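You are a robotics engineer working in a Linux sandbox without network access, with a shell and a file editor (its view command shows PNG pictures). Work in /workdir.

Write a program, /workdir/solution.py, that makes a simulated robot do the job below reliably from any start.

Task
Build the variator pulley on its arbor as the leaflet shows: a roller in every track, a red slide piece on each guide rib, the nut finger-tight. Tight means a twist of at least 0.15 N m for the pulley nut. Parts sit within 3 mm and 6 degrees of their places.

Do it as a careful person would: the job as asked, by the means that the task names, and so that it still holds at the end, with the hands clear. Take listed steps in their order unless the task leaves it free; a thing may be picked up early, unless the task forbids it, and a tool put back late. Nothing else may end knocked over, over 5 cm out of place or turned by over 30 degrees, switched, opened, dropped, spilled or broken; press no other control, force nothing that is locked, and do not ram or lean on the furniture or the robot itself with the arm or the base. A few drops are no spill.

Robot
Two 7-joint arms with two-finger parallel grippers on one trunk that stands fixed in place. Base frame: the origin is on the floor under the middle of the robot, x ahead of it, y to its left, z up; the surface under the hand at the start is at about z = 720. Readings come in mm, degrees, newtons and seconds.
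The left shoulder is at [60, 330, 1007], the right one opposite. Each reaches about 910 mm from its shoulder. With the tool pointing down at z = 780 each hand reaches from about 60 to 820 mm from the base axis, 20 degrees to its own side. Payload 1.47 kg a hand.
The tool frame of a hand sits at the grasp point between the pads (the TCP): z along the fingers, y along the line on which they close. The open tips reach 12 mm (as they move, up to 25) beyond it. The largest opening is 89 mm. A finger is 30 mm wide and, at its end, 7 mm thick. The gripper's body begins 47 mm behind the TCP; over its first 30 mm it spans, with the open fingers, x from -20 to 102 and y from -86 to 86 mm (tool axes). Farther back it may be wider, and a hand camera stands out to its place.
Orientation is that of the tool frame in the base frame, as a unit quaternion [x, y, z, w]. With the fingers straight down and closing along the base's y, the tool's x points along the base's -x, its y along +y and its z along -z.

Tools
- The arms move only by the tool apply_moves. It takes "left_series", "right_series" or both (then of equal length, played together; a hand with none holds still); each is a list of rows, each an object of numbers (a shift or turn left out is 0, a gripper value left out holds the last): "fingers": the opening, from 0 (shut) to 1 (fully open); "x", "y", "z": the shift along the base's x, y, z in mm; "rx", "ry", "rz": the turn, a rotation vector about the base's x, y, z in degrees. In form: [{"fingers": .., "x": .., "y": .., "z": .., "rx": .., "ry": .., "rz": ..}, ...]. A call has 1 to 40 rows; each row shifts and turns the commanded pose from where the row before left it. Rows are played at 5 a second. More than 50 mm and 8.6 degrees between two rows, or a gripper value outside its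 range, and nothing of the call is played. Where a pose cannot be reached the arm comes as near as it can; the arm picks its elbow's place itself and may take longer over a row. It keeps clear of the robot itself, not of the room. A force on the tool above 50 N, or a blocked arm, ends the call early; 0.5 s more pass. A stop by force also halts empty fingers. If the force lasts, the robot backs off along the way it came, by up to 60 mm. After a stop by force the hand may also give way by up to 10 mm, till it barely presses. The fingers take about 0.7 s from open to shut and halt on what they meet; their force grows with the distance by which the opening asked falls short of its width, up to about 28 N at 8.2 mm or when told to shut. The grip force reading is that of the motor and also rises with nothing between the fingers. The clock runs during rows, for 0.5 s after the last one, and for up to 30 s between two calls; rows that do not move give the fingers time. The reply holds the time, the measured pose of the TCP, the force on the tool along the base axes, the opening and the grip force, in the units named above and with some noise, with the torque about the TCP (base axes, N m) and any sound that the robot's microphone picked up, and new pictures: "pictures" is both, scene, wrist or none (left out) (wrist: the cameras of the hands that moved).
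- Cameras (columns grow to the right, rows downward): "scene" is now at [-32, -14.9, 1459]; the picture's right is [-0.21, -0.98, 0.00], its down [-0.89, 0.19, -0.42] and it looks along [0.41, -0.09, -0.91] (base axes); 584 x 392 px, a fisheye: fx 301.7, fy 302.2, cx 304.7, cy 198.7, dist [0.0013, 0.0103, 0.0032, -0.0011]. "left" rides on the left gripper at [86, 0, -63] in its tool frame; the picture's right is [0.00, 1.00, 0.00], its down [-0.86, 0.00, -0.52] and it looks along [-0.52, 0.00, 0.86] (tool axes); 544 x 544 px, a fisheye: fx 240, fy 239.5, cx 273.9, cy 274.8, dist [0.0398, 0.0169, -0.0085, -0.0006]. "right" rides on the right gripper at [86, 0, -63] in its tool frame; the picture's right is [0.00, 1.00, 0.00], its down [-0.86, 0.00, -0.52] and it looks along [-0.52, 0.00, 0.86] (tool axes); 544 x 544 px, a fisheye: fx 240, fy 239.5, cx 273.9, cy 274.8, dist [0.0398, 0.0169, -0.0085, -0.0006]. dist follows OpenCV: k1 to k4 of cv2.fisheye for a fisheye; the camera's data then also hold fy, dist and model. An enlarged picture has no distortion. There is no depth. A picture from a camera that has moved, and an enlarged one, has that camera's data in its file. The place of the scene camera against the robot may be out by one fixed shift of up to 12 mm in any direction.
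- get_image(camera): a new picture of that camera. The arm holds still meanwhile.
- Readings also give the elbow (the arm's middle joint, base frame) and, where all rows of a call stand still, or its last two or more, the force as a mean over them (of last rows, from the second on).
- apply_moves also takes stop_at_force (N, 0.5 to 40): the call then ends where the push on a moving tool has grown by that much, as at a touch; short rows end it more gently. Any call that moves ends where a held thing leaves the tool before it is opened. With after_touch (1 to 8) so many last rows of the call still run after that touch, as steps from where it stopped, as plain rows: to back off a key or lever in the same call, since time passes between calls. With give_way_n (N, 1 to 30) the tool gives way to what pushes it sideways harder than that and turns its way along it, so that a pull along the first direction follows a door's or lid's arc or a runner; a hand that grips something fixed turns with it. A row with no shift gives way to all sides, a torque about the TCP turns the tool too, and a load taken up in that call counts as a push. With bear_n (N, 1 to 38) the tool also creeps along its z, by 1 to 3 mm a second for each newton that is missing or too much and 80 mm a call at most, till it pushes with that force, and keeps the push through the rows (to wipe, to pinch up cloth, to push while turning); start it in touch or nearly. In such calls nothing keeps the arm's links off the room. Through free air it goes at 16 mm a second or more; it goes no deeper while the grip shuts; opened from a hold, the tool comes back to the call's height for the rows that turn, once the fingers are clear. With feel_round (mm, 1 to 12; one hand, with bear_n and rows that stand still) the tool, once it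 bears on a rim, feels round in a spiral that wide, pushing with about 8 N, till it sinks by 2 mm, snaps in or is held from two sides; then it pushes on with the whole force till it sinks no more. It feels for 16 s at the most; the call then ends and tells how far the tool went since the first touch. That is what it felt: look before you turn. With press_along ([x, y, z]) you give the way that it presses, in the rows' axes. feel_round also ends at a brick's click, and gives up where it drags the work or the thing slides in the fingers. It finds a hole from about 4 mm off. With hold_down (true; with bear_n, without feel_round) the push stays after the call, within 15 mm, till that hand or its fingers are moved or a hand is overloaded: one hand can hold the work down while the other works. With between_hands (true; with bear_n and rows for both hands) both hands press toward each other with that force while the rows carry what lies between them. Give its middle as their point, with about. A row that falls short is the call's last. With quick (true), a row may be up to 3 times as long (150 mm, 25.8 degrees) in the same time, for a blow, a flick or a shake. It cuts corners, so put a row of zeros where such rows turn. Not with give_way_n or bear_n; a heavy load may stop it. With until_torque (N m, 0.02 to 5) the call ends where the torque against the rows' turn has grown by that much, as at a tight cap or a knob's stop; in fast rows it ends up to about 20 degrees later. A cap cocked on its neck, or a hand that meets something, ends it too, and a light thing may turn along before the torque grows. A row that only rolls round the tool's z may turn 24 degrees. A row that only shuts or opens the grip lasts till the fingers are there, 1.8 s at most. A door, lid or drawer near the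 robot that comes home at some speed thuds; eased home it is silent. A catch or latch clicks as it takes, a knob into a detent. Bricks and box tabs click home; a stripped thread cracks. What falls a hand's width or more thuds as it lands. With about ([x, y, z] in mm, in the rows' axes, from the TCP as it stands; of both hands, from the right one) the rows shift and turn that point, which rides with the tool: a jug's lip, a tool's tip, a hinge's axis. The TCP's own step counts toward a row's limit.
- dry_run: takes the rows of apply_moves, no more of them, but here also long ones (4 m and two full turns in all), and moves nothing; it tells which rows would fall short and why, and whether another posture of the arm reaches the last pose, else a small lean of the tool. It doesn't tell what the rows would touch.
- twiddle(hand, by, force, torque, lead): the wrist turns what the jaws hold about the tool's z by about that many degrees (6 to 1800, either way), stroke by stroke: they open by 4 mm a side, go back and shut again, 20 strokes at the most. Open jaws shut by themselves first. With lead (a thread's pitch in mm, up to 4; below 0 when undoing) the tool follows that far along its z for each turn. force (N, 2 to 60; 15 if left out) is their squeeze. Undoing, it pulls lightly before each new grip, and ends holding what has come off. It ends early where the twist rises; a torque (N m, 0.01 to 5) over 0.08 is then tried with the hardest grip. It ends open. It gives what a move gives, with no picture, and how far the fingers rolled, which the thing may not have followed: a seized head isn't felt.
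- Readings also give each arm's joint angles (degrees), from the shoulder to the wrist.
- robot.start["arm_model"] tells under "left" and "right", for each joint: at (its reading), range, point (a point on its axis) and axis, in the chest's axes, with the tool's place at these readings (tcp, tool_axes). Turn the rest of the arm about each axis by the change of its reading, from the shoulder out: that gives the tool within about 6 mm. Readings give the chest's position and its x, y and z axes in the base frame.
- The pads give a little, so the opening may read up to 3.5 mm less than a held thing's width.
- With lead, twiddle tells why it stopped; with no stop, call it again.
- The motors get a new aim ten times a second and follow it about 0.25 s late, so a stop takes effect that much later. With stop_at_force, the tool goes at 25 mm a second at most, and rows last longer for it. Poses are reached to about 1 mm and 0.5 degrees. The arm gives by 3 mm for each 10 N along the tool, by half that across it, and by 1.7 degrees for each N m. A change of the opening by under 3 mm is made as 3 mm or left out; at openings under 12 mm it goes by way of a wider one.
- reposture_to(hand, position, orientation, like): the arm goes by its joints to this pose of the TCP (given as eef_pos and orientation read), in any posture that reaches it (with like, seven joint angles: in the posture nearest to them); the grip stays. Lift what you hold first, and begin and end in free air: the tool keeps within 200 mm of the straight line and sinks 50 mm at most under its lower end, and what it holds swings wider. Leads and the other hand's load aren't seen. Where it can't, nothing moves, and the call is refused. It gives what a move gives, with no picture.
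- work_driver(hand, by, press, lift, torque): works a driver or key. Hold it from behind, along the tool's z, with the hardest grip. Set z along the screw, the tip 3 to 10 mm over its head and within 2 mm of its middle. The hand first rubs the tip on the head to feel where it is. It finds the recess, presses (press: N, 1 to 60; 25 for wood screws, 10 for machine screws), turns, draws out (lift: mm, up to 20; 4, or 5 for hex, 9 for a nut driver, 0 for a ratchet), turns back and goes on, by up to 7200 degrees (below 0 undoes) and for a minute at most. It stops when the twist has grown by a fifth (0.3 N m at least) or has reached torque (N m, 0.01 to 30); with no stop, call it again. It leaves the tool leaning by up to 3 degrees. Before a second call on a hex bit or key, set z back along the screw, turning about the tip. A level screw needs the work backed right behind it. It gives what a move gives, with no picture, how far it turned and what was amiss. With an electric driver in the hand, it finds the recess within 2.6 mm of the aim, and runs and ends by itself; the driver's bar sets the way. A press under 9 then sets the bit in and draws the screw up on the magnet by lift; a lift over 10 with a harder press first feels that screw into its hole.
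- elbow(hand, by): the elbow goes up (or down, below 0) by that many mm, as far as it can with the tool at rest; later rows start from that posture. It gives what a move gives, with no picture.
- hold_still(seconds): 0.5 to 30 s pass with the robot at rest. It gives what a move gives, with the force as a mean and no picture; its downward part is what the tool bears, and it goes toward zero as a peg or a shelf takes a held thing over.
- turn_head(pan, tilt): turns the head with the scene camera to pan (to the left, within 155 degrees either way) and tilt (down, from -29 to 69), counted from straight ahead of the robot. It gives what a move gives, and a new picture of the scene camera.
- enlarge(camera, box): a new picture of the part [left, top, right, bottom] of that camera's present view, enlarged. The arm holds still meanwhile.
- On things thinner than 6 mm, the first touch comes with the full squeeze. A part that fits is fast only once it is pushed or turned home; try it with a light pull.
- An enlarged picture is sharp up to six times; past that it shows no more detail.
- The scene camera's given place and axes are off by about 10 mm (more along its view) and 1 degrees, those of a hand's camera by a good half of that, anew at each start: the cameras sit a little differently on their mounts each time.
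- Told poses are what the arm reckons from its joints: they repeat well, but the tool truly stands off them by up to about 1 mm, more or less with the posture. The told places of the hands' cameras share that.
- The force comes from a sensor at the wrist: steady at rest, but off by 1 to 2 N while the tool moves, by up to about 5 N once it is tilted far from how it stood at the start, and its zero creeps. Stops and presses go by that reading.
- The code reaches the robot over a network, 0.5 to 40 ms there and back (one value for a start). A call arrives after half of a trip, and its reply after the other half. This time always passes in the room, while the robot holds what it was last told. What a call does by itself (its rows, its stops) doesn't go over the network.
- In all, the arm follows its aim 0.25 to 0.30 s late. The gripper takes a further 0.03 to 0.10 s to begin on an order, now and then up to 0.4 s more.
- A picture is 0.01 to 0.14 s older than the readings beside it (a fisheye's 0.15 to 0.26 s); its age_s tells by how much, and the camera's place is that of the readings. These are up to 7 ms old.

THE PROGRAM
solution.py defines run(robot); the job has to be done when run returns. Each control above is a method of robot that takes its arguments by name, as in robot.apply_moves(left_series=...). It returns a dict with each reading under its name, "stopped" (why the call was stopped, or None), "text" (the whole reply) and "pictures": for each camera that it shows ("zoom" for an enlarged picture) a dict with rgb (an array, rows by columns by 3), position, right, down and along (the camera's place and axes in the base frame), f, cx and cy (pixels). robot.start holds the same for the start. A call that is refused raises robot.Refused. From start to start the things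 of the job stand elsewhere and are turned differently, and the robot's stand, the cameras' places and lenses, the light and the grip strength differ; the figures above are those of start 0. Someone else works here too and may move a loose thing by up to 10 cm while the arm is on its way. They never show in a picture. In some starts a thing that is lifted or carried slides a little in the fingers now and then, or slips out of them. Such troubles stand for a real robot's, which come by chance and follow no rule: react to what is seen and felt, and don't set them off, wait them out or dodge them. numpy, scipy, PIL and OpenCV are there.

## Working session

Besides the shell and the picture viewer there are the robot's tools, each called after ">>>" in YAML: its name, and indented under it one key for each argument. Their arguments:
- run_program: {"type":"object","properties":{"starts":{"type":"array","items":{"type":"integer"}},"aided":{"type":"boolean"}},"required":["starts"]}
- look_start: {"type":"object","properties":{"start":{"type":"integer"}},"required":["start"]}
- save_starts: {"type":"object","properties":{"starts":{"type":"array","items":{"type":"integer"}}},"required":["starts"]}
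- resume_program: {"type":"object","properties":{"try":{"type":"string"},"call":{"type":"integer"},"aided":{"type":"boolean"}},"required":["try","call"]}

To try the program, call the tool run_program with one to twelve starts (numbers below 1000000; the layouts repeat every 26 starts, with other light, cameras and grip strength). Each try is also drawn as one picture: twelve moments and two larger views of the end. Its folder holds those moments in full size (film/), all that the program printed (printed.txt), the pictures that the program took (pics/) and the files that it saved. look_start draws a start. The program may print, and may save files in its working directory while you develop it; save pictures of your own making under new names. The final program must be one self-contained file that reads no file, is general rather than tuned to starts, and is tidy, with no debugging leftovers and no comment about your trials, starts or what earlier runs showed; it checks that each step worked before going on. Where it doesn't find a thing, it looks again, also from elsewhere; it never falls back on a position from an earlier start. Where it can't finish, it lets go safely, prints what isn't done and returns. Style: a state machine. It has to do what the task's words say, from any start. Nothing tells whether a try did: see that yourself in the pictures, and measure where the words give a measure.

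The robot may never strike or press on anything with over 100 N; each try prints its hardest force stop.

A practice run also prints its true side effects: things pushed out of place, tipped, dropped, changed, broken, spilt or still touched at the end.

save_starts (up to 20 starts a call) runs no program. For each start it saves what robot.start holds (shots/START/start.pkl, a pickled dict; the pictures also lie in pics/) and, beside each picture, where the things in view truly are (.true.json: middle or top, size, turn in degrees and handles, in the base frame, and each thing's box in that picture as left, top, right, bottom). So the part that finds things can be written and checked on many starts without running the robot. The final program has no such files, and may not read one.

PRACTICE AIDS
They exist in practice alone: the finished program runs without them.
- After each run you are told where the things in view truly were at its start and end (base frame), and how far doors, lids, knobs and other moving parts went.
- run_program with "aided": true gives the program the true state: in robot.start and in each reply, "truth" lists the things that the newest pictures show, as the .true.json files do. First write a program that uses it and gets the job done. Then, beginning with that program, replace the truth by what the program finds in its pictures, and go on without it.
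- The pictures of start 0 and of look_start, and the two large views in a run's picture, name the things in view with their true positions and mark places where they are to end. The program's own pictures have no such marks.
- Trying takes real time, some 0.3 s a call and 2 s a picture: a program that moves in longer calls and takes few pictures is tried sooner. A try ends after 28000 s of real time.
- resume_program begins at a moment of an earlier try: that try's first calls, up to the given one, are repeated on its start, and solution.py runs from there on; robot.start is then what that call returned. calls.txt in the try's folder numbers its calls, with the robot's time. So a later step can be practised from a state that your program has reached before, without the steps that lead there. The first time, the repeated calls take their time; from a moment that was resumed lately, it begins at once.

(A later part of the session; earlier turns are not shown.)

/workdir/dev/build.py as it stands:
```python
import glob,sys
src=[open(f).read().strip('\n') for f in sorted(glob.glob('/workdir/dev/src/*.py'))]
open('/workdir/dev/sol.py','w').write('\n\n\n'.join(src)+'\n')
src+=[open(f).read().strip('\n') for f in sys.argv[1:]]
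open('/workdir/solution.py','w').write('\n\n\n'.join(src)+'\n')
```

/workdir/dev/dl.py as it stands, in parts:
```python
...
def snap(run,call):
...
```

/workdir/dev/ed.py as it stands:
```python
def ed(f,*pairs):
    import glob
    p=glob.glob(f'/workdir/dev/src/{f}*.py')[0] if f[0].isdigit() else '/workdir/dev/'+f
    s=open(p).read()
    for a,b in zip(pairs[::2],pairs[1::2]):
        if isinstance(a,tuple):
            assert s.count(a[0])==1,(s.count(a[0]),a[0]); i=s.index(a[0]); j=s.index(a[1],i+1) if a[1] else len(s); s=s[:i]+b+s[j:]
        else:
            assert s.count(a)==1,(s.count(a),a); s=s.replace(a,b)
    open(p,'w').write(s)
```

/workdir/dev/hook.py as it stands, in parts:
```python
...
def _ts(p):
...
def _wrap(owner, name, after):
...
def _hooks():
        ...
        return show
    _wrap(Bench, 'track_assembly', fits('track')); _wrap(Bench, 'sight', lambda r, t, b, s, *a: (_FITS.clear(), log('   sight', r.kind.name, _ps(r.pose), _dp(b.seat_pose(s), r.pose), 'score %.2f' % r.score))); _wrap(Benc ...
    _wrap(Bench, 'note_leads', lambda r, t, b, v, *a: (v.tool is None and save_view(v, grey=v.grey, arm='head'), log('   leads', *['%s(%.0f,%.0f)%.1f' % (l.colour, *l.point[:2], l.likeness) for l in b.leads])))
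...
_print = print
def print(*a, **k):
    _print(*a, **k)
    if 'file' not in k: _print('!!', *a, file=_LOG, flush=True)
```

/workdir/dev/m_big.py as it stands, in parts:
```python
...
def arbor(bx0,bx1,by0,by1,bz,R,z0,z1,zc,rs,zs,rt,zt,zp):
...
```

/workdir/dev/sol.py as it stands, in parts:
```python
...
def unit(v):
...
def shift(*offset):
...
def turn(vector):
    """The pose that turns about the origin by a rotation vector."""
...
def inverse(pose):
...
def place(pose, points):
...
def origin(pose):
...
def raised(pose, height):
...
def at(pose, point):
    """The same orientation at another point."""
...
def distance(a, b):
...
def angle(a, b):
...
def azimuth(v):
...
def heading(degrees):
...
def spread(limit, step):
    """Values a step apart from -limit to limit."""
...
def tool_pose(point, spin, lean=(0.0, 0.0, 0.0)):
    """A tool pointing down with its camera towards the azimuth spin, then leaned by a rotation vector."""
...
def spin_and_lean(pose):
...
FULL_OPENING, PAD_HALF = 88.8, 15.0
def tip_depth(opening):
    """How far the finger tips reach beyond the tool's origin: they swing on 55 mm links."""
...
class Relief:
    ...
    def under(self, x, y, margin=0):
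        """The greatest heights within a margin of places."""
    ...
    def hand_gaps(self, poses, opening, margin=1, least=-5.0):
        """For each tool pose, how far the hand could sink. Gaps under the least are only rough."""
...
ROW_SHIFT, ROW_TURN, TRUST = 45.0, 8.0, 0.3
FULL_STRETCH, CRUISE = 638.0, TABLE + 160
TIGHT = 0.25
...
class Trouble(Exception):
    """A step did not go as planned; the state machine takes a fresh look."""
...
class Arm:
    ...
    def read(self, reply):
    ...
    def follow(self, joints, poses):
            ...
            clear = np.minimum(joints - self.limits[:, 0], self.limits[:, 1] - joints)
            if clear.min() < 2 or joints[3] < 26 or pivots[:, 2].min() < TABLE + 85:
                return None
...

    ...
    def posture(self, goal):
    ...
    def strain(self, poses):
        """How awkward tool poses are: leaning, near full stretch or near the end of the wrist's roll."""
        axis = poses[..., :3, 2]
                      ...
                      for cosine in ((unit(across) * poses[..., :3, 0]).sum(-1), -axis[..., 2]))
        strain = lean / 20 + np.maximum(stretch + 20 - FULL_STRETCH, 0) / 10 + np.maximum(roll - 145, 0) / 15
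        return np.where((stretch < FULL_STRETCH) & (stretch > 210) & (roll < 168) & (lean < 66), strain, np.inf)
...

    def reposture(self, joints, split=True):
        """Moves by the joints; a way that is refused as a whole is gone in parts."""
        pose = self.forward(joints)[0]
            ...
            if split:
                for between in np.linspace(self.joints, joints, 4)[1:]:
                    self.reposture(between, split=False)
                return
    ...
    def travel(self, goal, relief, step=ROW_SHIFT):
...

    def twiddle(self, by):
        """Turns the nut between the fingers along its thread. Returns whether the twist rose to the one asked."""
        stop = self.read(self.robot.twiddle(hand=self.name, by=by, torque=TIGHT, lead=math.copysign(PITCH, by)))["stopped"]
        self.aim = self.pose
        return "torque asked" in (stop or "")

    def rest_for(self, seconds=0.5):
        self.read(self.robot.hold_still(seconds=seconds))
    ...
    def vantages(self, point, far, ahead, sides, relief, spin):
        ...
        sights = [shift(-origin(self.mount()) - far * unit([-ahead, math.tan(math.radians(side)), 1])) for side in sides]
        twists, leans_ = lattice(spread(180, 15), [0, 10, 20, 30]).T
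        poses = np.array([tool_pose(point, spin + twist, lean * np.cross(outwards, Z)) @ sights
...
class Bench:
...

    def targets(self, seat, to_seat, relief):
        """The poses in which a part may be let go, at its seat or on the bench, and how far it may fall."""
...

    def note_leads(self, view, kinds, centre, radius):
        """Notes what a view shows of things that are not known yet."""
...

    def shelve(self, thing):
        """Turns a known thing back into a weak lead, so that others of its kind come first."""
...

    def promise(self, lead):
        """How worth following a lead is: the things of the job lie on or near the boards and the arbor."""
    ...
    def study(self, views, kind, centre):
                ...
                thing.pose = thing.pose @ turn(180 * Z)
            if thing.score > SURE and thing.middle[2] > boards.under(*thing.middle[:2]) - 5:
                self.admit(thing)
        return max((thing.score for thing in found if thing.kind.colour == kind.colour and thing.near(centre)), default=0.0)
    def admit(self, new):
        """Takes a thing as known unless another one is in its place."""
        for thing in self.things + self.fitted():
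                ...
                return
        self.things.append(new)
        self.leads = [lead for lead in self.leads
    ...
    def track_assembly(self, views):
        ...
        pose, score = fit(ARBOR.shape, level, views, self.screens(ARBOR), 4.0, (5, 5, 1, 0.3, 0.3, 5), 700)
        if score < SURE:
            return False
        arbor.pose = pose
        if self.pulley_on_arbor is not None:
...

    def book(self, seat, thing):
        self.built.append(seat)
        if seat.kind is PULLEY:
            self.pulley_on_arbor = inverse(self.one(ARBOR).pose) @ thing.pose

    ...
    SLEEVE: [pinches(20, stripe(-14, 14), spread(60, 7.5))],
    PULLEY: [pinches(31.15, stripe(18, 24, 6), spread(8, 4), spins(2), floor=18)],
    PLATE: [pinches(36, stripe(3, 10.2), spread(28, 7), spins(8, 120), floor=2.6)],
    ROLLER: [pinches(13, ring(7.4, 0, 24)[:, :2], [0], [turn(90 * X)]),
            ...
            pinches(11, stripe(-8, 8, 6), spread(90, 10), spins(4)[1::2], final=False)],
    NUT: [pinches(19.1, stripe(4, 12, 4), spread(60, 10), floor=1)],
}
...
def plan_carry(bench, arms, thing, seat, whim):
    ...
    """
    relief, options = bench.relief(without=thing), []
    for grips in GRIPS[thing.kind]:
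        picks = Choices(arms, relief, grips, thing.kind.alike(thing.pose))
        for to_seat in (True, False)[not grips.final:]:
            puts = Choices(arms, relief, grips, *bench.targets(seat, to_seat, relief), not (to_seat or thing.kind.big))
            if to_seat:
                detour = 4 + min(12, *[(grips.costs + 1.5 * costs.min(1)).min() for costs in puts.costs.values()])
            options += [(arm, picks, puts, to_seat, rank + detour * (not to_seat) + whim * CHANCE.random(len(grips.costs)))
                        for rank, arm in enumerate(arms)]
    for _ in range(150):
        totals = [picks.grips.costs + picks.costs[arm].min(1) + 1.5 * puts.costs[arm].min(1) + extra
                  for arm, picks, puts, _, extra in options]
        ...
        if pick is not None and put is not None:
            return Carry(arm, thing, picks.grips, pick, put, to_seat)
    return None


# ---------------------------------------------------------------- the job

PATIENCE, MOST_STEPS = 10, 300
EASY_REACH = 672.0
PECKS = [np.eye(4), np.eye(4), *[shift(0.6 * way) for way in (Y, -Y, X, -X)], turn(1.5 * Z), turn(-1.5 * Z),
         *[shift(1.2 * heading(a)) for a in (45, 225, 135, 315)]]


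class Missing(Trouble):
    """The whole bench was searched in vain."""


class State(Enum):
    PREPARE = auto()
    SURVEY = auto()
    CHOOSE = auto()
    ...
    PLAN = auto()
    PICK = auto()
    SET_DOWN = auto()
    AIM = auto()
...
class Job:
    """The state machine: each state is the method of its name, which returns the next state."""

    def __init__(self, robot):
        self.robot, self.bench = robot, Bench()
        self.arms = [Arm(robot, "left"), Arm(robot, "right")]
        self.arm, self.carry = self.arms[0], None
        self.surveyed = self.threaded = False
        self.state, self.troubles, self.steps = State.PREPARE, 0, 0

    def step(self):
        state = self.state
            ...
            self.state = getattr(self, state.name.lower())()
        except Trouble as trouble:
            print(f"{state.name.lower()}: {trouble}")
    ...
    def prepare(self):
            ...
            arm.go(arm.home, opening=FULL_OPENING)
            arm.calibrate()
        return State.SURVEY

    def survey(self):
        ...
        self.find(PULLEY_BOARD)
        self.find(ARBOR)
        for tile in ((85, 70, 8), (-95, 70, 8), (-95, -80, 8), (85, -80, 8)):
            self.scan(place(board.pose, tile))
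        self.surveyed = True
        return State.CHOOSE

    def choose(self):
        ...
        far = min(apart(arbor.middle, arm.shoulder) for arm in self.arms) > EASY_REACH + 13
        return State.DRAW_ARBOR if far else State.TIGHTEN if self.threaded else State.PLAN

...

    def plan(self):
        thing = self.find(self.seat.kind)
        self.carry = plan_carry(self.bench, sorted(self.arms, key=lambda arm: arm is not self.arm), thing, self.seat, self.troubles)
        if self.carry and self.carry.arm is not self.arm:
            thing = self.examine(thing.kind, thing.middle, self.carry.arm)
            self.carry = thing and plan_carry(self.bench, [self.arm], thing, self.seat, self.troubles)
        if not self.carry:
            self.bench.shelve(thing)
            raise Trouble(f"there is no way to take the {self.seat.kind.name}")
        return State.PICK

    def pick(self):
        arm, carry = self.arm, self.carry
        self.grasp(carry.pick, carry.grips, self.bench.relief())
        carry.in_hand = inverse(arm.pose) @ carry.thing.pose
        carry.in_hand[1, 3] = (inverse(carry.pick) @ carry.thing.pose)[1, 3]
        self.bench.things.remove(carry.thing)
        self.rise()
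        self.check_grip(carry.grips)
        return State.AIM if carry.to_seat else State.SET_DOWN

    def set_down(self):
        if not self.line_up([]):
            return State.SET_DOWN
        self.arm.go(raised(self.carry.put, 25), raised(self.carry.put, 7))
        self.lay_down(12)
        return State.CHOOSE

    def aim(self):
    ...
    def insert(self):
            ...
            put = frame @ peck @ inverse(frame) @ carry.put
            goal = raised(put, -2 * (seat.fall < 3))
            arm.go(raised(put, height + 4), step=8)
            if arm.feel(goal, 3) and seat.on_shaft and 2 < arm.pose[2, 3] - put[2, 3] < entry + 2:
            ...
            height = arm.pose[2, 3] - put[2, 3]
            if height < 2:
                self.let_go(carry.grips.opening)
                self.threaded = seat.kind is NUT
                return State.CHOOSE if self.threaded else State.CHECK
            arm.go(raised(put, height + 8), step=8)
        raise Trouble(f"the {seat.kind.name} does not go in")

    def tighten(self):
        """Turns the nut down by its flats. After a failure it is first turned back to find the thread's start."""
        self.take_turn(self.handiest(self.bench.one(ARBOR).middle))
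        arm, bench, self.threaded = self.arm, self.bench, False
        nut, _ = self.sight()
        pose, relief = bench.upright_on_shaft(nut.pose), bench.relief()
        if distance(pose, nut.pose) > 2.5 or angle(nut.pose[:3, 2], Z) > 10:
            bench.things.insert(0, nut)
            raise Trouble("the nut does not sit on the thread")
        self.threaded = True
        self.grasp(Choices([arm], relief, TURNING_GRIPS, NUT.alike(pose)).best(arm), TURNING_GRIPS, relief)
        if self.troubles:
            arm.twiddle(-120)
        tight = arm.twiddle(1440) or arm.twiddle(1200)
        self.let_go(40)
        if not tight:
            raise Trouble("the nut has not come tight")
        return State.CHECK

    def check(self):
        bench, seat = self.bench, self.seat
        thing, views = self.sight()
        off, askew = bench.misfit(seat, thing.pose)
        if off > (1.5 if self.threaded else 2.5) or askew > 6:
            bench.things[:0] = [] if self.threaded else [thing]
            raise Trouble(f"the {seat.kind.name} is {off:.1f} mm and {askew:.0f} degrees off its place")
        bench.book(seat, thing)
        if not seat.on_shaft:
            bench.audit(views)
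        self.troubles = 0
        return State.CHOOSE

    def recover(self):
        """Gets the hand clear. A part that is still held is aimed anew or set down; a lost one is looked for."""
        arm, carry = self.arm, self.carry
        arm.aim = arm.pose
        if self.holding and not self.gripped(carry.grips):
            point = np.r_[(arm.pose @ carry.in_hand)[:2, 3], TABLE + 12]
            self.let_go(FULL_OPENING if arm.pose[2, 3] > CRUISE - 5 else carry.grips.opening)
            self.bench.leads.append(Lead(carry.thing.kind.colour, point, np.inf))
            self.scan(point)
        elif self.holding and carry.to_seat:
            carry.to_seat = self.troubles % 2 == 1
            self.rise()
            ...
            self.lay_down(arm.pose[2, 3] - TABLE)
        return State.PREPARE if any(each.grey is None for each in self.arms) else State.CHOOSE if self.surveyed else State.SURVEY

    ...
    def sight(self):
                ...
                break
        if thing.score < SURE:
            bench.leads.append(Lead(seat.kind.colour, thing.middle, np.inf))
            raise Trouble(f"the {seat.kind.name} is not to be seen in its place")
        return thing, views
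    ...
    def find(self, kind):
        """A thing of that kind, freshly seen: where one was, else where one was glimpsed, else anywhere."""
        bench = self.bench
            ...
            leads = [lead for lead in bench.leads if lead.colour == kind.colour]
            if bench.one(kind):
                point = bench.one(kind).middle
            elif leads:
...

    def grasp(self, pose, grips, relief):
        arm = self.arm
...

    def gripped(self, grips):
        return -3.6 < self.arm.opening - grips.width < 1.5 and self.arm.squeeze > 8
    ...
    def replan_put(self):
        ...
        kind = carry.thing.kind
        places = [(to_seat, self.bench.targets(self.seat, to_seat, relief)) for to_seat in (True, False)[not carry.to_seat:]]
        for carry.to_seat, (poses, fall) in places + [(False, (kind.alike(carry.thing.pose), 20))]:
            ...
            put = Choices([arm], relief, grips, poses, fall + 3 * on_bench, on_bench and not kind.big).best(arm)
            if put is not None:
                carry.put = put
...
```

```bash
cd /workdir/dev; python3 - <<'E'
from ed import ed
ed('30','FULL_STRETCH, CRUISE = 638.0, TABLE + 160','LEAST_STRETCH, FULL_STRETCH, CRUISE = 295.0, 638.0, TABLE + 160',
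'joints[3] < 26 or','not 26 < joints[3] < 153 or',
'''leaning, near full stretch or near the end of the wrist's roll."""''','''leaning, cramped, near full stretch or near the end of the wrist's roll."""''',
('        strain = lean / 20 +','    def reposture'),'''        excess = np.maximum(stretch + 20 - FULL_STRETCH, (LEAST_STRETCH + 60 - stretch) / 3)
        strain = lean / 20 + np.maximum(excess, 0) / 10 + np.maximum(roll - 145, 0) / 15
        return np.where((excess < 20) & (roll < 168) & (lean < 66), strain, np.inf)

    def over(self, pose, back):
        """The pose at cruising height, drawn back so far towards the shoulder."""
        inwards = unit((self.shoulder - origin(pose)) * [1, 1, 0])
        return at(pose, np.r_[pose[:2, 3], max(CRUISE, pose[2, 3] + 25)] + back * inwards)

    def hover(self, pose):
        """A pose high over the pose, from which the arm can go down to it; None if there is none."""
        for back in (0, 15, 35):
            high = self.over(pose, back)
            joints = self.posture(high) if np.isfinite(self.strain(high)) else None
            if joints is not None:
                return None if self.follow(joints, [raised(pose, 25), pose]) is None else high
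        return None

''',
'''a way that is refused as a whole is gone in parts."""''','''a way that is refused is gone in parts, with the upper arm raised first."""''',
'''                for between in np.linspace(self.joints, joints, 4)[1:]:
''','''                for between in np.linspace([self.joints[0], 0, self.joints[2], 115, *self.joints[4:]], joints, 4):
''',
('    def twiddle','    def rest_for'),'''    def twiddle(self, by):
        """Turns the nut along its thread. Returns how far that went down, and whether the twist rose to the one asked."""
        reply = self.read(self.robot.twiddle(hand=self.name, by=by, torque=TIGHT, lead=math.copysign(PITCH, by)))
        self.aim = self.pose
        return reply.get("fingers rolled", 0) * PITCH / 360, "torque asked" in (reply["stopped"] or "")

''',
'[0, 10, 20, 30]).T','[-20, -10, 0, 10, 20, 30, 40]).T')
ed('35','''        if score < SURE:
            return False
        arbor.pose''','''        if score < (LIKELY + SURE) / 2:
            return False
        arbor.pose''',
('    def targets','    def note_leads'),'''    def targets(self, thing, seat, to_seat, relief):
        """The poses in which a part may be let go, at its seat or on the bench, and how far it may fall.

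        On the bench it is to lie as in its seat, but a nut that is upside down goes on its side first.
        """
        kind = thing.kind
        if to_seat:
            poses = [self.seat_pose(seat) @ shift(offset) for offset in seat.offsets]
            return np.concatenate([kind.alike(pose) for pose in poses]), seat.fall
        lying = turn(90 * Y) if kind is NUT and thing.pose[2, 2] < -0.7 else at(seat.pose, 0)
        spot = self.free_spot(relief) - Z * place(lying, kind.shape.corners)[:, 2].min()
        upright = abs(lying[2, 2]) > 0.5
        turns = spins(max(12 // kind.folds, 1), 360 / kind.folds) if upright else spins(6, 360 / (1 + kind.reversible))
        return np.concatenate([kind.alike(shift(spot) @ spin @ lying) for spin in turns]), 4 if kind is NUT else 0.5

''',
'''        """Takes a thing as known unless another one is in its place."""''','''        """Takes a thing as known, and as the first of its kind, unless another one is in its place."""''',
'self.things.append(new)','self.things.insert(0, new)',
('    def book','        if seat.kind is PULLEY:\n            self.pulley_on'),'''    def sits(self, seat, thing):
        return np.less(self.misfit(seat, thing.pose), (2.5, 6)).all()

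    def book(self, seat, thing):
        self.built.append(seat)
        self.things = [other for other in self.things if other is not thing]
''')
ed('40',"PULLEY: [pinches(31.15, stripe(18, 24, 6), spread(8, 4), spins(2), floor=18)],","""PULLEY: [pinches(31.15, stripe(18, 24, 6), spread(8, 4), spins(2), floor=18),
             pinches(31.15, stripe(18, 24, 6), spread(50, 10), spins(2), floor=18, final=False)],""",
"spins(8, 120), floor=2.6)],","""spins(8, 120), floor=2.6),
            pinches(36, stripe(3, 10.2), spread(60, 10), spins(8, 120), floor=2.6, final=False)],""",
"spread(60, 10), floor=1)],","""spread(60, 10), floor=1),
          pinches(25.2, stripe(0, 1.3), spread(180, 15), spins(4, 60), final=False)],""",
"bench.targets(seat, to_seat, relief)","bench.targets(thing, seat, to_seat, relief)",
'''            return Carry(arm, thing, picks.grips, pick, put, to_seat)
    return None
''','''            return Carry(arm, thing, picks.grips, pick, put, to_seat)
    return None


def plan_nudge(bench, arm, thing):
    """The first and last tool pose of a push, picked by chance, in which a corner of the shut fingers shifts a part."""
    count, corner = 3000, shift(PAD_HALF, 0, -tip_depth(0))
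    draws = CHANCE.uniform([-3, -3, 0, 0, 0, 0], [3, 3, 0.7 * thing.kind.shape.radius, 360, 50, 360], (count, 6))
    lasts = np.array([tool_pose(thing.middle + draw[:3], draw[3]) @ turn(draw[4] * Y) @ corner for draw in draws])
    ways = np.array([shift(22 * heading(draw[5])) - np.eye(4) for draw in draws])
    costs = arm.strain(lasts) + draws[:, 2]
    costs[bench.relief().hand_gaps(lasts - ways, 0) < 1] = np.inf
    relief = bench.relief(without=thing)
    for i in np.argsort(costs)[:np.isfinite(costs).sum()]:
        poses = np.linspace(lasts[i] - ways[i], lasts[i], 8)
        if relief.hand_gaps(poses, 0).min() > 1 and arm.hover(poses[0]) is not None:
            return poses[0], poses[-1]
    raise Trouble(f"there is no way to get at the {thing.kind.name}")
''')
ed('50','''    PICK = auto()
''','''    NUDGE = auto()
    PICK = auto()
''',
'''    """The state machine: each state is the method of its name, which returns the next state."""''',
'''    """The state machine: each state is the method of its name, which returns the next state.

    stage is the state in which the work goes on after a recovery.
    """''',
('        self.surveyed = self.threaded','    def step'),'''        self.state = self.stage = State.PREPARE
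        self.troubles = self.steps = 0
        self.jammed = False

''',
'except Trouble as trouble:','except (Trouble, self.robot.Refused) as trouble:',
'''            arm.calibrate()
        return State.SURVEY''','''            arm.calibrate()
        self.stage = State.SURVEY
        return State.SURVEY''',
'        self.surveyed = True\n','        self.stage = State.PLAN\n',
'State.TIGHTEN if self.threaded else State.PLAN','self.stage',
('    def plan(self)','    def pick'),'''    def plan(self):
        """Finds the next part and a way to carry it, unless it has already come to rest in a seat."""
        bench, thing = self.bench, self.find(self.seat.kind)
        for seat in [self.seat] if self.seat.on_shaft else SEATS:
            if seat.kind is thing.kind and seat not in bench.built and bench.sits(seat, thing):
                bench.book(seat, thing)
                return State.CHOOSE
        arms = sorted(self.arms, key=lambda arm: arm is not self.arm)
        self.carry = plan_carry(bench, arms, thing, self.seat, self.troubles)
        if self.carry and self.carry.arm is not self.arm:
            thing = self.examine(thing.kind, thing.middle, self.carry.arm)
            if thing is None:
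                bench.leads.append(Lead(self.seat.kind.colour, self.carry.thing.middle, np.inf))
                raise Trouble(f"the {self.arm.name} hand does not see the {self.seat.kind.name}")
            self.carry = plan_carry(bench, [self.arm], thing, self.seat, self.troubles)
        return State.PICK if self.carry else State.NUDGE

    def nudge(self):
        """Pushes a part that cannot be taken as it lies."""
        bench, thing = self.bench, self.find(self.seat.kind)
        arm, (first, last) = self.arm, plan_nudge(bench, self.arm, thing)
        self.approach(first, 0, bench.relief())
        arm.feel(last, 4)
        self.rise()
        self.troubles += 1
        return State.CHOOSE

''',
'''            goal = raised(put, -2 * (seat.fall < 3))
''','''            goal = raised(put, -1.5)
''',
('            if height < 2:\n','            arm.go(raised(put, height + 8)'),'''            if height < min(2, entry / 3):
                self.stage = State.TIGHTEN if seat.kind is NUT else State.CHECK
                self.let_go(carry.grips.opening)
                return State.CHOOSE
''',
('    def tighten','    def recover'),'''    def tighten(self):
        """Turns the nut down by its flats. One that has jammed is first turned back to find the thread's start."""
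        self.take_turn(self.handiest(self.bench.one(ARBOR).middle))
        nut, _ = self.sight()
        arm, bench = self.arm, self.bench
        pose, relief = bench.upright_on_shaft(nut.pose), bench.relief()
        if distance(pose, nut.pose) > 2.5 or angle(nut.pose[:3, 2], Z) > 10:
            self.stage = State.PLAN
            bench.things.insert(0, nut)
            raise Trouble("the nut does not sit on the thread")
        hold = Choices([arm], relief, TURNING_GRIPS, NUT.alike(pose)).best(arm)
        self.grasp(hold, TURNING_GRIPS, relief)
        for by in [-240] * self.jammed + [540] * 6:
            sunk, tight = arm.twiddle(by)
            if tight and by > 0:
                self.stage, self.jammed = State.CHECK, False
                self.let_go(40)
                return State.CHECK
            hold = raised(hold, -sunk)
            arm.go(tool_pose(origin(hold), spin_and_lean(arm.pose)[0]))
        self.jammed = True
        raise Trouble("the nut has not come tight")

    def check(self):
        bench, seat = self.bench, self.seat
        thing, views = self.sight()
        self.stage = State.PLAN
        if not bench.sits(seat, thing):
            if seat.kind is NUT:
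                self.stage, self.jammed = State.TIGHTEN, True
            else:
                bench.things.insert(0, thing)
            off, askew = bench.misfit(seat, thing.pose)
            raise Trouble(f"the {seat.kind.name} is {off:.1f} mm and {askew:.0f} degrees off its place")
        bench.book(seat, thing)
        if not seat.on_shaft:
            bench.audit(views)
        self.troubles = 0
        return State.CHOOSE

''',
'carry.to_seat = self.troubles % 2 == 1','carry.to_seat = self.troubles % 2 == 1 and self.bench.one(ARBOR) is not None',
'''        return State.PREPARE if any(each.grey is None for each in self.arms) else State.CHOOSE if self.surveyed else State.SURVEY''',
'''        return self.stage if self.stage in (State.PREPARE, State.SURVEY) else State.CHOOSE''',
'''                self.find(ARBOR)
                return self.sight()
''','''                self.find(ARBOR)
                raise Trouble("the arbor has been moved")
''',
'''        if thing.score < SURE:
            bench.leads''','''        if thing.score < SURE:
            self.stage = State.PLAN
            bench.leads''',
'''            if bench.one(kind):
                point''','''            if bench.one(kind) and all(lead.likeness < np.inf for lead in leads):
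                point''',
'''freshly seen: where one was, else where one was glimpsed, else anywhere."""''','''freshly seen: where one was lost or known, else where one was glimpsed, else anywhere."""''',
('    def grasp','    def gripped'),'''    def approach(self, pose, opening, relief):
        """Brings the fingers down to a pose. Where their tips are to be right over a surface, they feel for it."""
        arm = self.arm
        if pose is None:
            raise Trouble("the hand cannot get there")
        arm.travel(arm.hover(pose), relief)
        arm.go(backed(pose, 40), backed(pose, 24), opening=opening)
        arm.feel(pose, 4, step=3)
        if distance(arm.pose, pose) > 3:
            raise Trouble("a finger met something on the way down")

    def grasp(self, pose, grips, relief):
        self.approach(pose, grips.opening, relief)
        self.arm.grip(0)
        self.check_grip(grips)

''',
'''        places = [(to_seat, self.bench.targets(self.seat, to_seat, relief)) for to_seat in (True, False)[not carry.to_seat:]]''',
'''        places = [(to_seat, self.bench.targets(carry.thing, self.seat, to_seat, relief))
                  for to_seat in (True, False)[not carry.to_seat:]]''')
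ed('35',('    def shelve','    def promise'),'')
ed('hook.py','''def print(*a, **k):
    _print(*a, **k)
    if 'file' not in k: _print('!!', *a, file=_LOG, flush=True)''','''def print(*a, **k):
    if 'file' in k or str(a[0]).startswith('built'): _print(*a, **k)
    if 'file' not in k: _print('!!', *a, file=_LOG, flush=True)''',"; _wrap(Bench, 'misfit', lambda r, *a: log('   misfit %.1f %.1f' % r))","; _wrap(G, 'plan_nudge', lambda r, t, *a: log('   nudge', _ts(r[0]), _ts(r[1]), 't %.1f' % t))")
E
cd ..; python3 dev/build.py; cat >> dev/dl.py <<'E'
def ps(p): return '[%.1f %.1f %.1f] tilt %.1f yaw %.1f' % (*p[:3, 3], angle(p[:3, 2], Z), azimuth(p[:, 0]))
def ts(p):
    s, l = spin_and_lean(p)
    return '[%.1f %.1f %.1f] spin %.0f lean %.0f@%.0f' % (*p[:3, 3], s, np.linalg.norm(l), azimuth(p[:, 2]))
def cs(c): return c and ' '.join(map(str,(c.arm.name, c.thing.kind.name, 'w', c.grips.width, 'seat' if c.to_seat else 'STAGE', 'pick', ts(c.pick), 'put', ts(c.put), 'in tool', origin(inverse(c.pick) @ c.thing.pose), '->', ps(c.put@inverse(c.pick)@c.thing.pose))))
E
dev/py <<'E'
import re
def last(run,kind):
    L=open(f'/workdir/runs/{run}/log.txt').read()
    return [int(x) for x in re.findall(r'== RECOVER .* call (\d+)',L)]
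print(turn(30*Y)[:3,2], (tool_pose((0,0,0),0)@turn(30*Y)@shift(PAD_HALF,0,-25))[:3], place(tool_pose((0,0,0),0)@turn(30*Y)@shift(PAD_HALF,0,-25),[(15,0,25),(-15,0,25)]))
j=snap('025_start11',635); b=j.bench
for tilt,z in ((104.7,731.6),(180,732.8)):
  for yaw in (24,140,260):
    t=Thing(NUT,shift(408.8,-74.2,z)@turn(yaw*Z)@turn(tilt*Y)@turn(30*Z)); t0=time.time(); print(cs(plan_carry(b,j.arms,t,j.seat,0)),round(time.time()-t0,1))
j=snap('025_start18',293); b=j.bench; t=b.things[0]; print(ps(t.pose),azimuth(t.pose[:,2]))
for k in range(4):
    t0=time.time(); r=plan_nudge(b,j.arm,t); print(ts(r[0]),azimuth(origin(r[1])-origin(r[0])),place(r[1],(-15,0,24.4))-t.middle,round(time.time()-t0,1))
E
grep 'locate ramp' runs/025_start2/log.txt | tail -2; grep '== PLAN ramp' runs/025_start2/log.txt | head -1
```

```text
[0.5  0.   0.87] [[ 0.87  0.    0.5   0.49]
 [ 0.   -1.   -0.    0.  ]
 [ 0.5   0.   -0.87 29.15]] [[25.98  0.   15.  ]
 [ 0.    0.    0.  ]]
None 0.4
None 0.4
None 0.4
left nut w 25.2 STAGE pick [416.8 -63.2 748.1] spin -126 lean 60@-126 put [379.7 -14.4 751.6] spin -120 lean 13@60 in tool [-6.44  0.   19.48] -> [385.0 -5.2 734.1] tilt 107.0 yaw 159.6 0.7
left nut w 25.2 STAGE pick [400.0 -84.7 748.1] spin 50 lean 60@50 put [379.7 -14.4 751.6] spin -120 lean 13@60 in tool [-6.44  0.   19.48] -> [385.0 -5.2 734.1] tilt 107.0 yaw 140.4 0.7
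left nut w 25.2 STAGE pick [400.0 -84.7 748.1] spin 50 lean 60@50 put [379.7 -14.4 751.6] spin -120 lean 13@60 in tool [-6.44  0.   19.48] -> [385.0 -5.2 734.1] tilt 107.0 yaw -120.0 0.7
[654.0 6.0 783.6] tilt 38.6 yaw 0.1 21.19597933816031
[664.4 16.6 813.0] spin -21 lean 49@-21 -164.28488832044803 [-2.59  1.51  2.05] 0.2
[678.7 7.9 814.6] spin 70 lean 7@70 153.03650992476682 [1.09 0.9  4.8 ] 0.2
[682.2 10.3 815.1] spin 61 lean 12@61 163.66076619765778 [2.56 2.22 4.46] 0.2
[669.5 20.3 812.7] spin -26 lean 39@-26 -147.07923963749897 [0.52 0.66 0.67] 0.2
   locate ramp plate [836.  42. 741.] [835.1 42.3 735.9] tilt 0.2 yaw 105.2 score 0.83 t 0.7
   locate ramp plate [852.  40. 739.] [835.4 42.0 736.1] tilt 0.1 yaw 105.3 score 0.92 t 0.7
== PLAN ramp plate 12 call 488 clock 707.7 real 839
```

```bash
cd /workdir/dev; python3 - <<'E'
from ed import ed
ed('35','4 if kind is NUT else 0.5','12 if kind is NUT else 0.5')
ed('40','spread(180, 15), spins(4, 60)','spread(180, 10), spins(4, 60)')
E
cd ..; python3 dev/build.py; dev/py <<'E'
j=snap('025_start11',635); b=j.bench
for tilt,z in ((104.7,731.6),(180,732.8)):
  for yaw in (24,140,260):
    t=Thing(NUT,shift(408.8,-74.2,z)@turn(yaw*Z)@turn(tilt*Y)@turn(30*Z)); t0=time.time(); print(cs(plan_carry(b,j.arms,t,j.seat,0)),round(time.time()-t0,1))
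j=snap('025_start2',488); b=j.bench; t=b.one(PLATE); t.pose=shift(835.4,42,736)@turn(105*Z); t0=time.time();print(cs(plan_carry(b,j.arms,t,j.seat,0)),round(time.time()-t0,1))
t=Thing(PULLEY,t.pose); b.things=[x for x in b.things if x.kind is not PLATE]; b.built=b.built[:2]; b.pulley_on_arbor=None; t0=time.time();print(cs(plan_carry(b,j.arms,t,j.seat,0)),round(time.time()-t0,1))
# coverage: parts dropped anywhere on the table
rng=np.random.default_rng(1)
j=snap('025_start11',635); b=j.bench; full=list(b.built); rel=b.relief()
for kind,si,rests in ((WASHER,13,[np.eye(4)]),(SLEEVE,1,[turn(90*Y)]),(ROLLER,5,[np.eye(4),turn(90*Y)]),(SLIDE,10,[np.eye(4),turn(90*Y),turn(90*X)]),(NUT,14,[np.eye(4),turn(104*Y)@turn(30*Z)])):
  b.built=full[:si]
  for r in rests:
    out=[];n=0
    while n<10:
        xy=rng.uniform([330,-450],[830,450])
        if rel.under(*xy,25)>721: continue
        n+=1; p=turn(rng.uniform(0,360)*Z)@r; p=shift(*xy,720-place(p,kind.shape.corners)[:,2].min())@p
        c=plan_carry(b,j.arms,Thing(kind,p),SEATS[si],0)
        out.append('(%d,%d,%d)'%(*xy,azimuth(p[:,2])) if c is None else 'S' if c.to_seat else 's')
    print(kind.name,*out)
E
```

```text
left nut w 25.2 STAGE pick [424.1 -67.4 746.8] spin -156 lean 65@-156 put [397.6 2.1 750.0] spin 30 lean 23@-150 in tool [-6.58  0.   21.67] -> [385.0 -5.2 732.6] tilt 17.0 yaw -118.9 0.8
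right nut w 25.2 STAGE pick [395.9 -63.4 746.8] spin -40 lean 65@-40 put [397.6 2.1 750.0] spin 30 lean 23@-150 in tool [-6.58 -0.   21.67] -> [385.0 -5.2 732.6] tilt 17.0 yaw -118.9 0.8
left nut w 25.2 STAGE pick [406.5 -87.0 750.0] spin -100 lean 25@80 put [369.5 -14.1 746.1] spin 30 lean 63@30 in tool [-4.14  0.   22.2 ] -> [385.0 -5.2 732.3] tilt 17.0 yaw 61.1 0.8
left nut w 25.2 STAGE pick [416.8 -63.2 748.1] spin -126 lean 60@-126 put [379.7 -14.4 751.6] spin -120 lean 13@60 in tool [-6.44  0.   19.48] -> [385.0 -5.2 734.1] tilt 107.0 yaw 159.6 1.3
left nut w 25.2 STAGE pick [400.0 -84.7 748.1] spin 50 lean 60@50 put [379.7 -14.4 751.6] spin -120 lean 13@60 in tool [-6.44  0.   19.48] -> [385.0 -5.2 734.1] tilt 107.0 yaw 140.4 1.2
left nut w 25.2 STAGE pick [400.0 -84.7 748.1] spin 50 lean 60@50 put [379.7 -14.4 751.6] spin -120 lean 13@60 in tool [-6.44  0.   19.48] -> [385.0 -5.2 734.1] tilt 107.0 yaw -120.0 1.2Traceback (most recent call last):
  File "<string>", line 6, in <module>
    j=snap('025_start2',488); b=j.bench; t=b.one(PLATE); t.pose=shift(835.4,42,736)@turn(105*Z); t0=time.time();print(cs(plan_carry(b,j.arms,t,j.seat,0)),round(time.time()-t0,1))
                                                         ^^^^^^
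AttributeError: 'NoneType' object has no attribute 'pose' and no __dict__ for setting new attributes
```

```bash
cd /workdir; cat > dev/t_cover.py <<'E'
rng=np.random.default_rng(1)
j=snap('025_start11',635); b=j.bench; full=list(b.built); rel=b.relief()
for kind,si,rests in ((WASHER,13,[np.eye(4)]),(SLEEVE,1,[turn(90*Y)]),(ROLLER,5,[np.eye(4),turn(90*Y)]),(SLIDE,10,[np.eye(4),turn(90*Y),turn(90*X)]),(NUT,14,[np.eye(4),turn(104*Y)@turn(30*Z)])):
  b.built=full[:si]
  for r in rests:
    out=[];n=0
    while n<16:
        xy=rng.uniform([330,-450],[830,450])
        if rel.under(*xy,25)>721: continue
        n+=1; p=turn(rng.uniform(0,360)*Z)@r; p=shift(*xy,720-place(p,kind.shape.corners)[:,2].min())@p
        c=plan_carry(b,j.arms,Thing(kind,p),SEATS[si],0)
        out.append('(%d,%d,%d)'%(*xy,azimuth(p[:,2])) if c is None else 'S' if c.to_seat else 's')
    print(kind.name,*out)
E
dev/py <<'E'
j=snap('025_start2',488); b=j.bench; t=Thing(PLATE,shift(835.4,42,736)@turn(105*Z)); t0=time.time();print(cs(plan_carry(b,j.arms,t,j.seat,0)),round(time.time()-t0,1))
t=Thing(PULLEY,t.pose); b.things=[x for x in b.things if x.kind is not PLATE]; b.built=b.built[:2]; b.pulley_on_arbor=None; t0=time.time();print(cs(plan_carry(b,j.arms,t,j.seat,0)),round(time.time()-t0,1))
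exec(open('/workdir/dev/t_cover.py').read())
E
```

```text
left ramp plate w 36 STAGE pick [829.5 43.6 767.2] spin -15 lean 40@-15 put [493.9 121.2 751.2] spin -120 lean 40@-120 in tool [-15.4   -0.    27.86] -> [490.9 115.9 720.0] tilt 0.0 yaw -0.0 0.6
left sliding pulley w 31.15 STAGE pick [829.2 43.7 783.3] spin -15 lean 30@-15 put [490.9 109.5 767.3] spin 90 lean 30@90 in tool [-18.14   0.    44.18] -> [490.9 115.9 720.0] tilt 0.0 yaw -150.0 0.2
washer (402,403,0) s S s S s s S S S s (739,164,0) S s s S
steel sleeve S S S S S S S S S S S S S S S S
roller s s s s s s s s s s s s s s s s
roller S S S S S S s S S S s S S S S S
slide piece S S S S S s S S s S S S S S S S
slide piece s s s s s s s s s s s s s s s s
slide piece (596,-307,9) (730,128,112) s s s s s s s s s s s s s s
nut S S S S S S S S S S S S S S S S
nut (696,297,-37) s (578,-287,-64) s s s (581,-416,36) s s (748,-252,-144) s (515,-344,-171) s (733,-238,-54) (741,248,87) s
```

```bash
cd /workdir/dev; python3 - <<'E'
from ed import ed
ed('35',('    def targets','    def note_leads'),'''    def targets(self, thing, seat, relief):
        """Where a part may be let go, the best first: whether that is its seat, the poses, and how far it may fall.

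        On the bench it goes the right way up or else as it lies; a nut that is upside down goes on its side.
        """
        kind = thing.kind
        if seat:
            yield True, np.concatenate([kind.alike(self.seat_pose(seat) @ shift(offset)) for offset in seat.offsets]), seat.fall
        righted = turn(90 * Y * (kind is ROLLER or kind is NUT and thing.pose[2, 2] < -0.7))
        spot = self.free_spot(relief)
        for lying in (righted, at(thing.pose, 0)):
            on_spot = shift(spot - Z * place(lying, kind.shape.corners)[:, 2].min())
            turns = spins(max(12 // kind.folds, 1), 360 / kind.folds) if abs(lying[2, 2]) > 0.9 else spins(7)
            yield False, np.concatenate([kind.alike(on_spot @ spin @ lying) for spin in turns]), 12 if kind is NUT else 0.5

''',
'''            if thing.score > SURE and thing.middle[2] > boards.under(*thing.middle[:2]) - 5:
''','''            floor = boards.under(*thing.middle[:2])
            if thing.score > SURE and thing.middle[2] > floor - 5:
                if thing.kind is WASHER and thing.middle[2] < floor + 3.5 and abs(thing.pose[2, 2]) > 0.998:
                    thing.pose = shift(*thing.middle[:2], max(thing.middle[2], floor + 1.1))
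''')
ed('40',('    relief, options = bench.relief(without=thing), []','    for _ in range(150)'),'''    relief, options = bench.relief(without=thing), []
    targets = list(bench.targets(thing, seat, relief))
    for grips in GRIPS[thing.kind]:
        picks = Choices(arms, relief, grips, thing.kind.alike(thing.pose))
        for (to_seat, poses, fall), detours in list(zip(targets, (0, 1, 4)))[not grips.final:]:
            puts = Choices(arms, relief, grips, poses, fall, detours == 1 and not thing.kind.big)
            if to_seat:
                detour = 4 + min(12, *[(grips.costs + 1.5 * costs.min(1)).min() for costs in puts.costs.values()])
            options += [(arm, picks, puts, to_seat, rank + detour * detours + whim * CHANCE.random(len(grips.costs)))
                        for rank, arm in enumerate(arms)]
''')
ed('50',('        places = [(to_seat','            if put is not None'),'''        targets = self.bench.targets(carry.thing, self.seat if carry.to_seat else None, relief)
        for carry.to_seat, poses, fall in itertools.chain(targets, [(False, kind.alike(carry.thing.pose), 20)]):
            on_bench = not carry.to_seat
            put = Choices([arm], relief, grips, poses, fall + 3 * on_bench, on_bench and not kind.big).best(arm)
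''',
'''        arm.feel(pose, 4, step=3)
        if distance(arm.pose, pose) > 3:
            raise Trouble("a finger met something on the way down")
''','''        met = arm.feel(pose, 4, step=3)
        if distance(arm.pose, pose) > 3:
            raise Trouble("a finger met something on the way down")
        return met
''','''        """Brings the fingers down to a pose. Where their tips are to be right over a surface, they feel for it."""''',
'''        """Brings the fingers down to a pose. Returns whether they touch something there."""''',
'''    def grasp(self, pose, grips, relief):
        self.approach(pose, grips.opening, relief)
''','''    def grasp(self, pose, grips, relief, thin=False):
        """Takes hold at a pose. Beside a thin part the finger tips first feel for what it lies on."""
        if not self.approach(pose, grips.opening, relief) and thin and relief.hand_gaps([pose], grips.opening)[0] < 3:
            self.arm.feel(raised(pose, -4), 2, step=0.5)
''','self.grasp(carry.pick, carry.grips, self.bench.relief())','self.grasp(carry.pick, carry.grips, self.bench.relief(), thin=carry.thing.kind is WASHER)')
E
cd ..; python3 dev/build.py; dev/py < dev/t_cover.py; grep '==' runs/025_start0/log.txt | head -8
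```

```text
washer (402,403,0) s S s S s s S S S s (739,164,0) S s s S
steel sleeve S S S S S S S S S S S S S S S S
roller s s s s s s s s s s s s s s s s
roller S S S S S S s S S S s S S S S S
slide piece S S S S S s S S s S S S S S S S
slide piece s s s s s s s s s s s s s s s s
slide piece s s s s s s s s s s s s s s s s
nut S S S S S S S S S S S S S S S S
nut s s s s s s s s s (748,-252,-144) s s s s s s
== PREPARE washer 0 call 0 clock 0 real 0
== SURVEY washer 0 call 10 clock 15.1 real 16
== CHOOSE washer 0 call 45 clock 56.5 real 60
== DRAW_ARBOR washer 0 call 45 clock 56.5 real 60
== CHOOSE washer 0 call 67 clock 84.1 real 87
== PLAN washer 0 call 67 clock 84.1 real 87
== PICK washer 0 call 73 clock 90.7 real 95
== AIM washer 0 call 79 clock 104.2 real 108
```

```bash
cd /workdir
dev/mk -e '
STOP=lambda j: j.troubles>3 or len(j.bench.built)>=1
_N=[0];_pick=Job.pick
def _p(j):
    s=_pick(j);_N[0]+=1
    if _N[0]<=3:
        j.carry.to_seat=False;j.replan_put();return State.SET_DOWN
    return s
Job.pick=_p
'
```

```text
(no output)
```

>>> run_program:
  starts: [24,22,2]
  aided: true

```text
start 24: the program ran to its end; ended at 207 s after 141 calls; force stops 0; side effects: none; picture: runs/026_start24/film.png
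truly, at the start (base frame, mm): pulley arbor middle [615.0, 209.0, 769.0], turned 116.0 degrees; pulley washer middle [755.0, 66.0, 737.0], turned -81.0 degrees; steel sleeve middle [621.0, 95.0, 730.0], turned -168.0 degrees; sliding pulley middle [479.0, 428.0, 751.0], turned 100.0 degrees; roller weight middle [680.0, -86.0, 736.0], turned 26.0 degrees; roller weight middle [552.0, -4.0, 736.0], turned -82.0 degrees; roller weight middle [715.0, 83.0, 736.0], turned 10.0 degrees; roller weight middle [472.0, -80.0, 728.0], turned -75.0 degrees; roller weight middle [667.0, -4.0, 736.0], turned 30.0 degrees; slide piece middle [706.0, 14.0, 736.0], turned -67.0 degrees; slide piece middle [582.0, -78.0, 738.0], turned -130.0 degrees; slide piece middle [514.0, 68.0, 728.0], turned -18.0 degrees; ramp plate middle [612.0, 413.0, 741.0], turned -74.0 degrees; pulley nut middle [679.0, -41.0, 734.0], turned 120.0 degrees; roller board middle [665.0, -5.0, 730.0], turned -81.0 degrees; cover bolt middle [882.0, -329.0, 916.0], turned 94.0 degrees
truly, at the end (base frame, mm): pulley arbor middle [615.0, 209.0, 769.0], turned 116.0 degrees; pulley washer middle [755.0, 66.0, 737.0], turned -81.0 degrees; pulley washer middle [615.0, 210.0, 762.0], turned -25.0 degrees; steel sleeve middle [621.0, 95.0, 730.0], turned -168.0 degrees; sliding pulley middle [479.0, 428.0, 751.0], turned 100.0 degrees; roller weight middle [680.0, -86.0, 736.0], turned 26.0 degrees; roller weight middle [552.0, -4.0, 736.0], turned -82.0 degrees; roller weight middle [715.0, 83.0, 736.0], turned 10.0 degrees; roller weight middle [472.0, -80.0, 728.0], turned -75.0 degrees; roller weight middle [667.0, -4.0, 736.0], turned 30.0 degrees; slide piece middle [706.0, 14.0, 736.0], turned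 -67.0 degrees; slide piece middle [582.0, -78.0, 738.0], turned -130.0 degrees; slide piece middle [514.0, 68.0, 728.0], turned -18.0 degrees; ramp plate middle [612.0, 413.0, 741.0], turned -74.0 degrees; pulley nut middle [679.0, -41.0, 734.0], turned 120.0 degrees; pulley board middle [550.0, 395.0, 728.0], turned -74.0 degrees
built 1

start 22: the program ran to its end; ended at 194 s after 140 calls; force stops 0; side effects: none; picture: runs/026_start22/film.png
truly, at the start (base frame, mm): pulley arbor middle [660.0, 133.0, 769.0], turned -79.0 degrees; pulley washer middle [749.0, -7.0, 737.0], turned -82.0 degrees; pulley washer middle [757.0, -62.0, 737.0], turned -82.0 degrees; steel sleeve middle [703.0, -55.0, 743.0], turned 49.0 degrees; sliding pulley middle [503.0, 301.0, 751.0], turned -29.0 degrees; roller weight middle [623.0, 5.0, 736.0], turned 97.0 degrees; roller weight middle [635.0, -107.0, 736.0], turned -72.0 degrees; roller weight middle [665.0, -95.0, 736.0], turned -149.0 degrees; roller weight middle [667.0, -19.0, 736.0], turned -140.0 degrees; roller weight middle [523.0, -114.0, 726.0], turned 32.0 degrees; roller weight middle [533.0, -58.0, 736.0], turned -173.0 degrees; slide piece middle [581.0, -188.0, 728.0], turned 3.0 degrees; slide piece middle [802.0, -153.0, 728.0], turned -18.0 degrees; slide piece middle [752.0, -120.0, 736.0], turned -148.0 degrees; ramp plate middle [645.0, 352.0, 741.0], turned -87.0 degrees; pulley nut middle [662.0, -179.0, 726.0], turned 151.0 degrees
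truly, at the end (base frame, mm): pulley arbor middle [660.0, 133.0, 769.0], turned -79.0 degrees; pulley washer middle [753.0, -9.0, 737.0], turned -83.0 degrees; pulley washer middle [661.0, 133.0, 762.0], turned -114.0 degrees; steel sleeve middle [706.0, -56.0, 743.0], turned 49.0 degrees; sliding pulley middle [503.0, 301.0, 751.0], turned -29.0 degrees; roller weight middle [632.0, 6.0, 736.0], turned 96.0 degrees; roller weight middle [635.0, -107.0, 736.0], turned -73.0 degrees; roller weight middle [667.0, -94.0, 736.0], turned -150.0 degrees; roller weight middle [670.0, -18.0, 736.0], turned -140.0 degrees; roller weight middle [523.0, -114.0, 726.0], turned 32.0 degrees; roller weight middle [537.0, -56.0, 736.0], turned -174.0 degrees; slide piece middle [581.0, -188.0, 728.0], turned 3.0 degrees; slide piece middle [802.0, -153.0, 728.0], turned -18.0 degrees; slide piece middle [754.0, -121.0, 736.0], turned -149.0 degrees; ramp plate middle [645.0, 352.0, 741.0], turned -87.0 degrees; pulley nut middle [662.0, -179.0, 726.0], turned 151.0 degrees
built 1

start 2: the program ran to its end; ended at 208 s after 140 calls; force stops 0; side effects: va washer1 is still touched; picture: runs/026_start2/film.png
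truly, at the start (base frame, mm): pulley arbor middle [675.0, -136.0, 769.0], turned -14.0 degrees; pulley washer middle [783.0, -295.0, 737.0], turned -101.0 degrees; pulley washer middle [773.0, -349.0, 737.0], turned -101.0 degrees; steel sleeve middle [584.0, -252.0, 745.0], turned -165.0 degrees; sliding pulley middle [715.0, 130.0, 751.0], turned 58.0 degrees; roller weight middle [747.0, -419.0, 736.0], turned 6.0 degrees; roller weight middle [558.0, -214.0, 728.0], turned -71.0 degrees; roller weight middle [714.0, -317.0, 736.0], turned 36.0 degrees; roller weight middle [632.0, -427.0, 728.0], turned 157.0 degrees; roller weight middle [672.0, -248.0, 736.0], turned 159.0 degrees; roller weight middle [524.0, -281.0, 728.0], turned -64.0 degrees; slide piece middle [526.0, -333.0, 728.0], turned -62.0 degrees; slide piece middle [712.0, -256.0, 736.0], turned -91.0 degrees; slide piece middle [608.0, -309.0, 733.0], turned 84.0 degrees; ramp plate middle [836.0, 43.0, 741.0], turned -105.0 degrees; pulley nut middle [720.0, -385.0, 734.0], turned -101.0 degrees
truly, at the end (base frame, mm): pulley arbor middle [675.0, -136.0, 769.0], turned -14.0 degrees; pulley washer middle [471.0, -5.0, 721.0], turned -100.0 degrees; steel sleeve middle [584.0, -252.0, 745.0], turned -165.0 degrees; sliding pulley middle [715.0, 130.0, 751.0], turned 58.0 degrees; roller weight middle [747.0, -419.0, 736.0], turned 6.0 degrees; roller weight middle [558.0, -214.0, 728.0], turned -71.0 degrees; roller weight middle [714.0, -317.0, 736.0], turned 36.0 degrees; roller weight middle [632.0, -427.0, 728.0], turned 157.0 degrees; roller weight middle [672.0, -248.0, 736.0], turned 159.0 degrees; roller weight middle [524.0, -281.0, 728.0], turned -64.0 degrees; slide piece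 middle [526.0, -333.0, 728.0], turned -62.0 degrees; slide piece middle [712.0, -256.0, 736.0], turned -91.0 degrees; slide piece middle [608.0, -309.0, 733.0], turned 84.0 degrees; ramp plate middle [836.0, 43.0, 741.0], turned -105.0 degrees; pulley nut middle [720.0, -385.0, 734.0], turned -101.0 degrees; pulley board middle [774.0, 60.0, 728.0], turned -105.0 degrees
built 0
```

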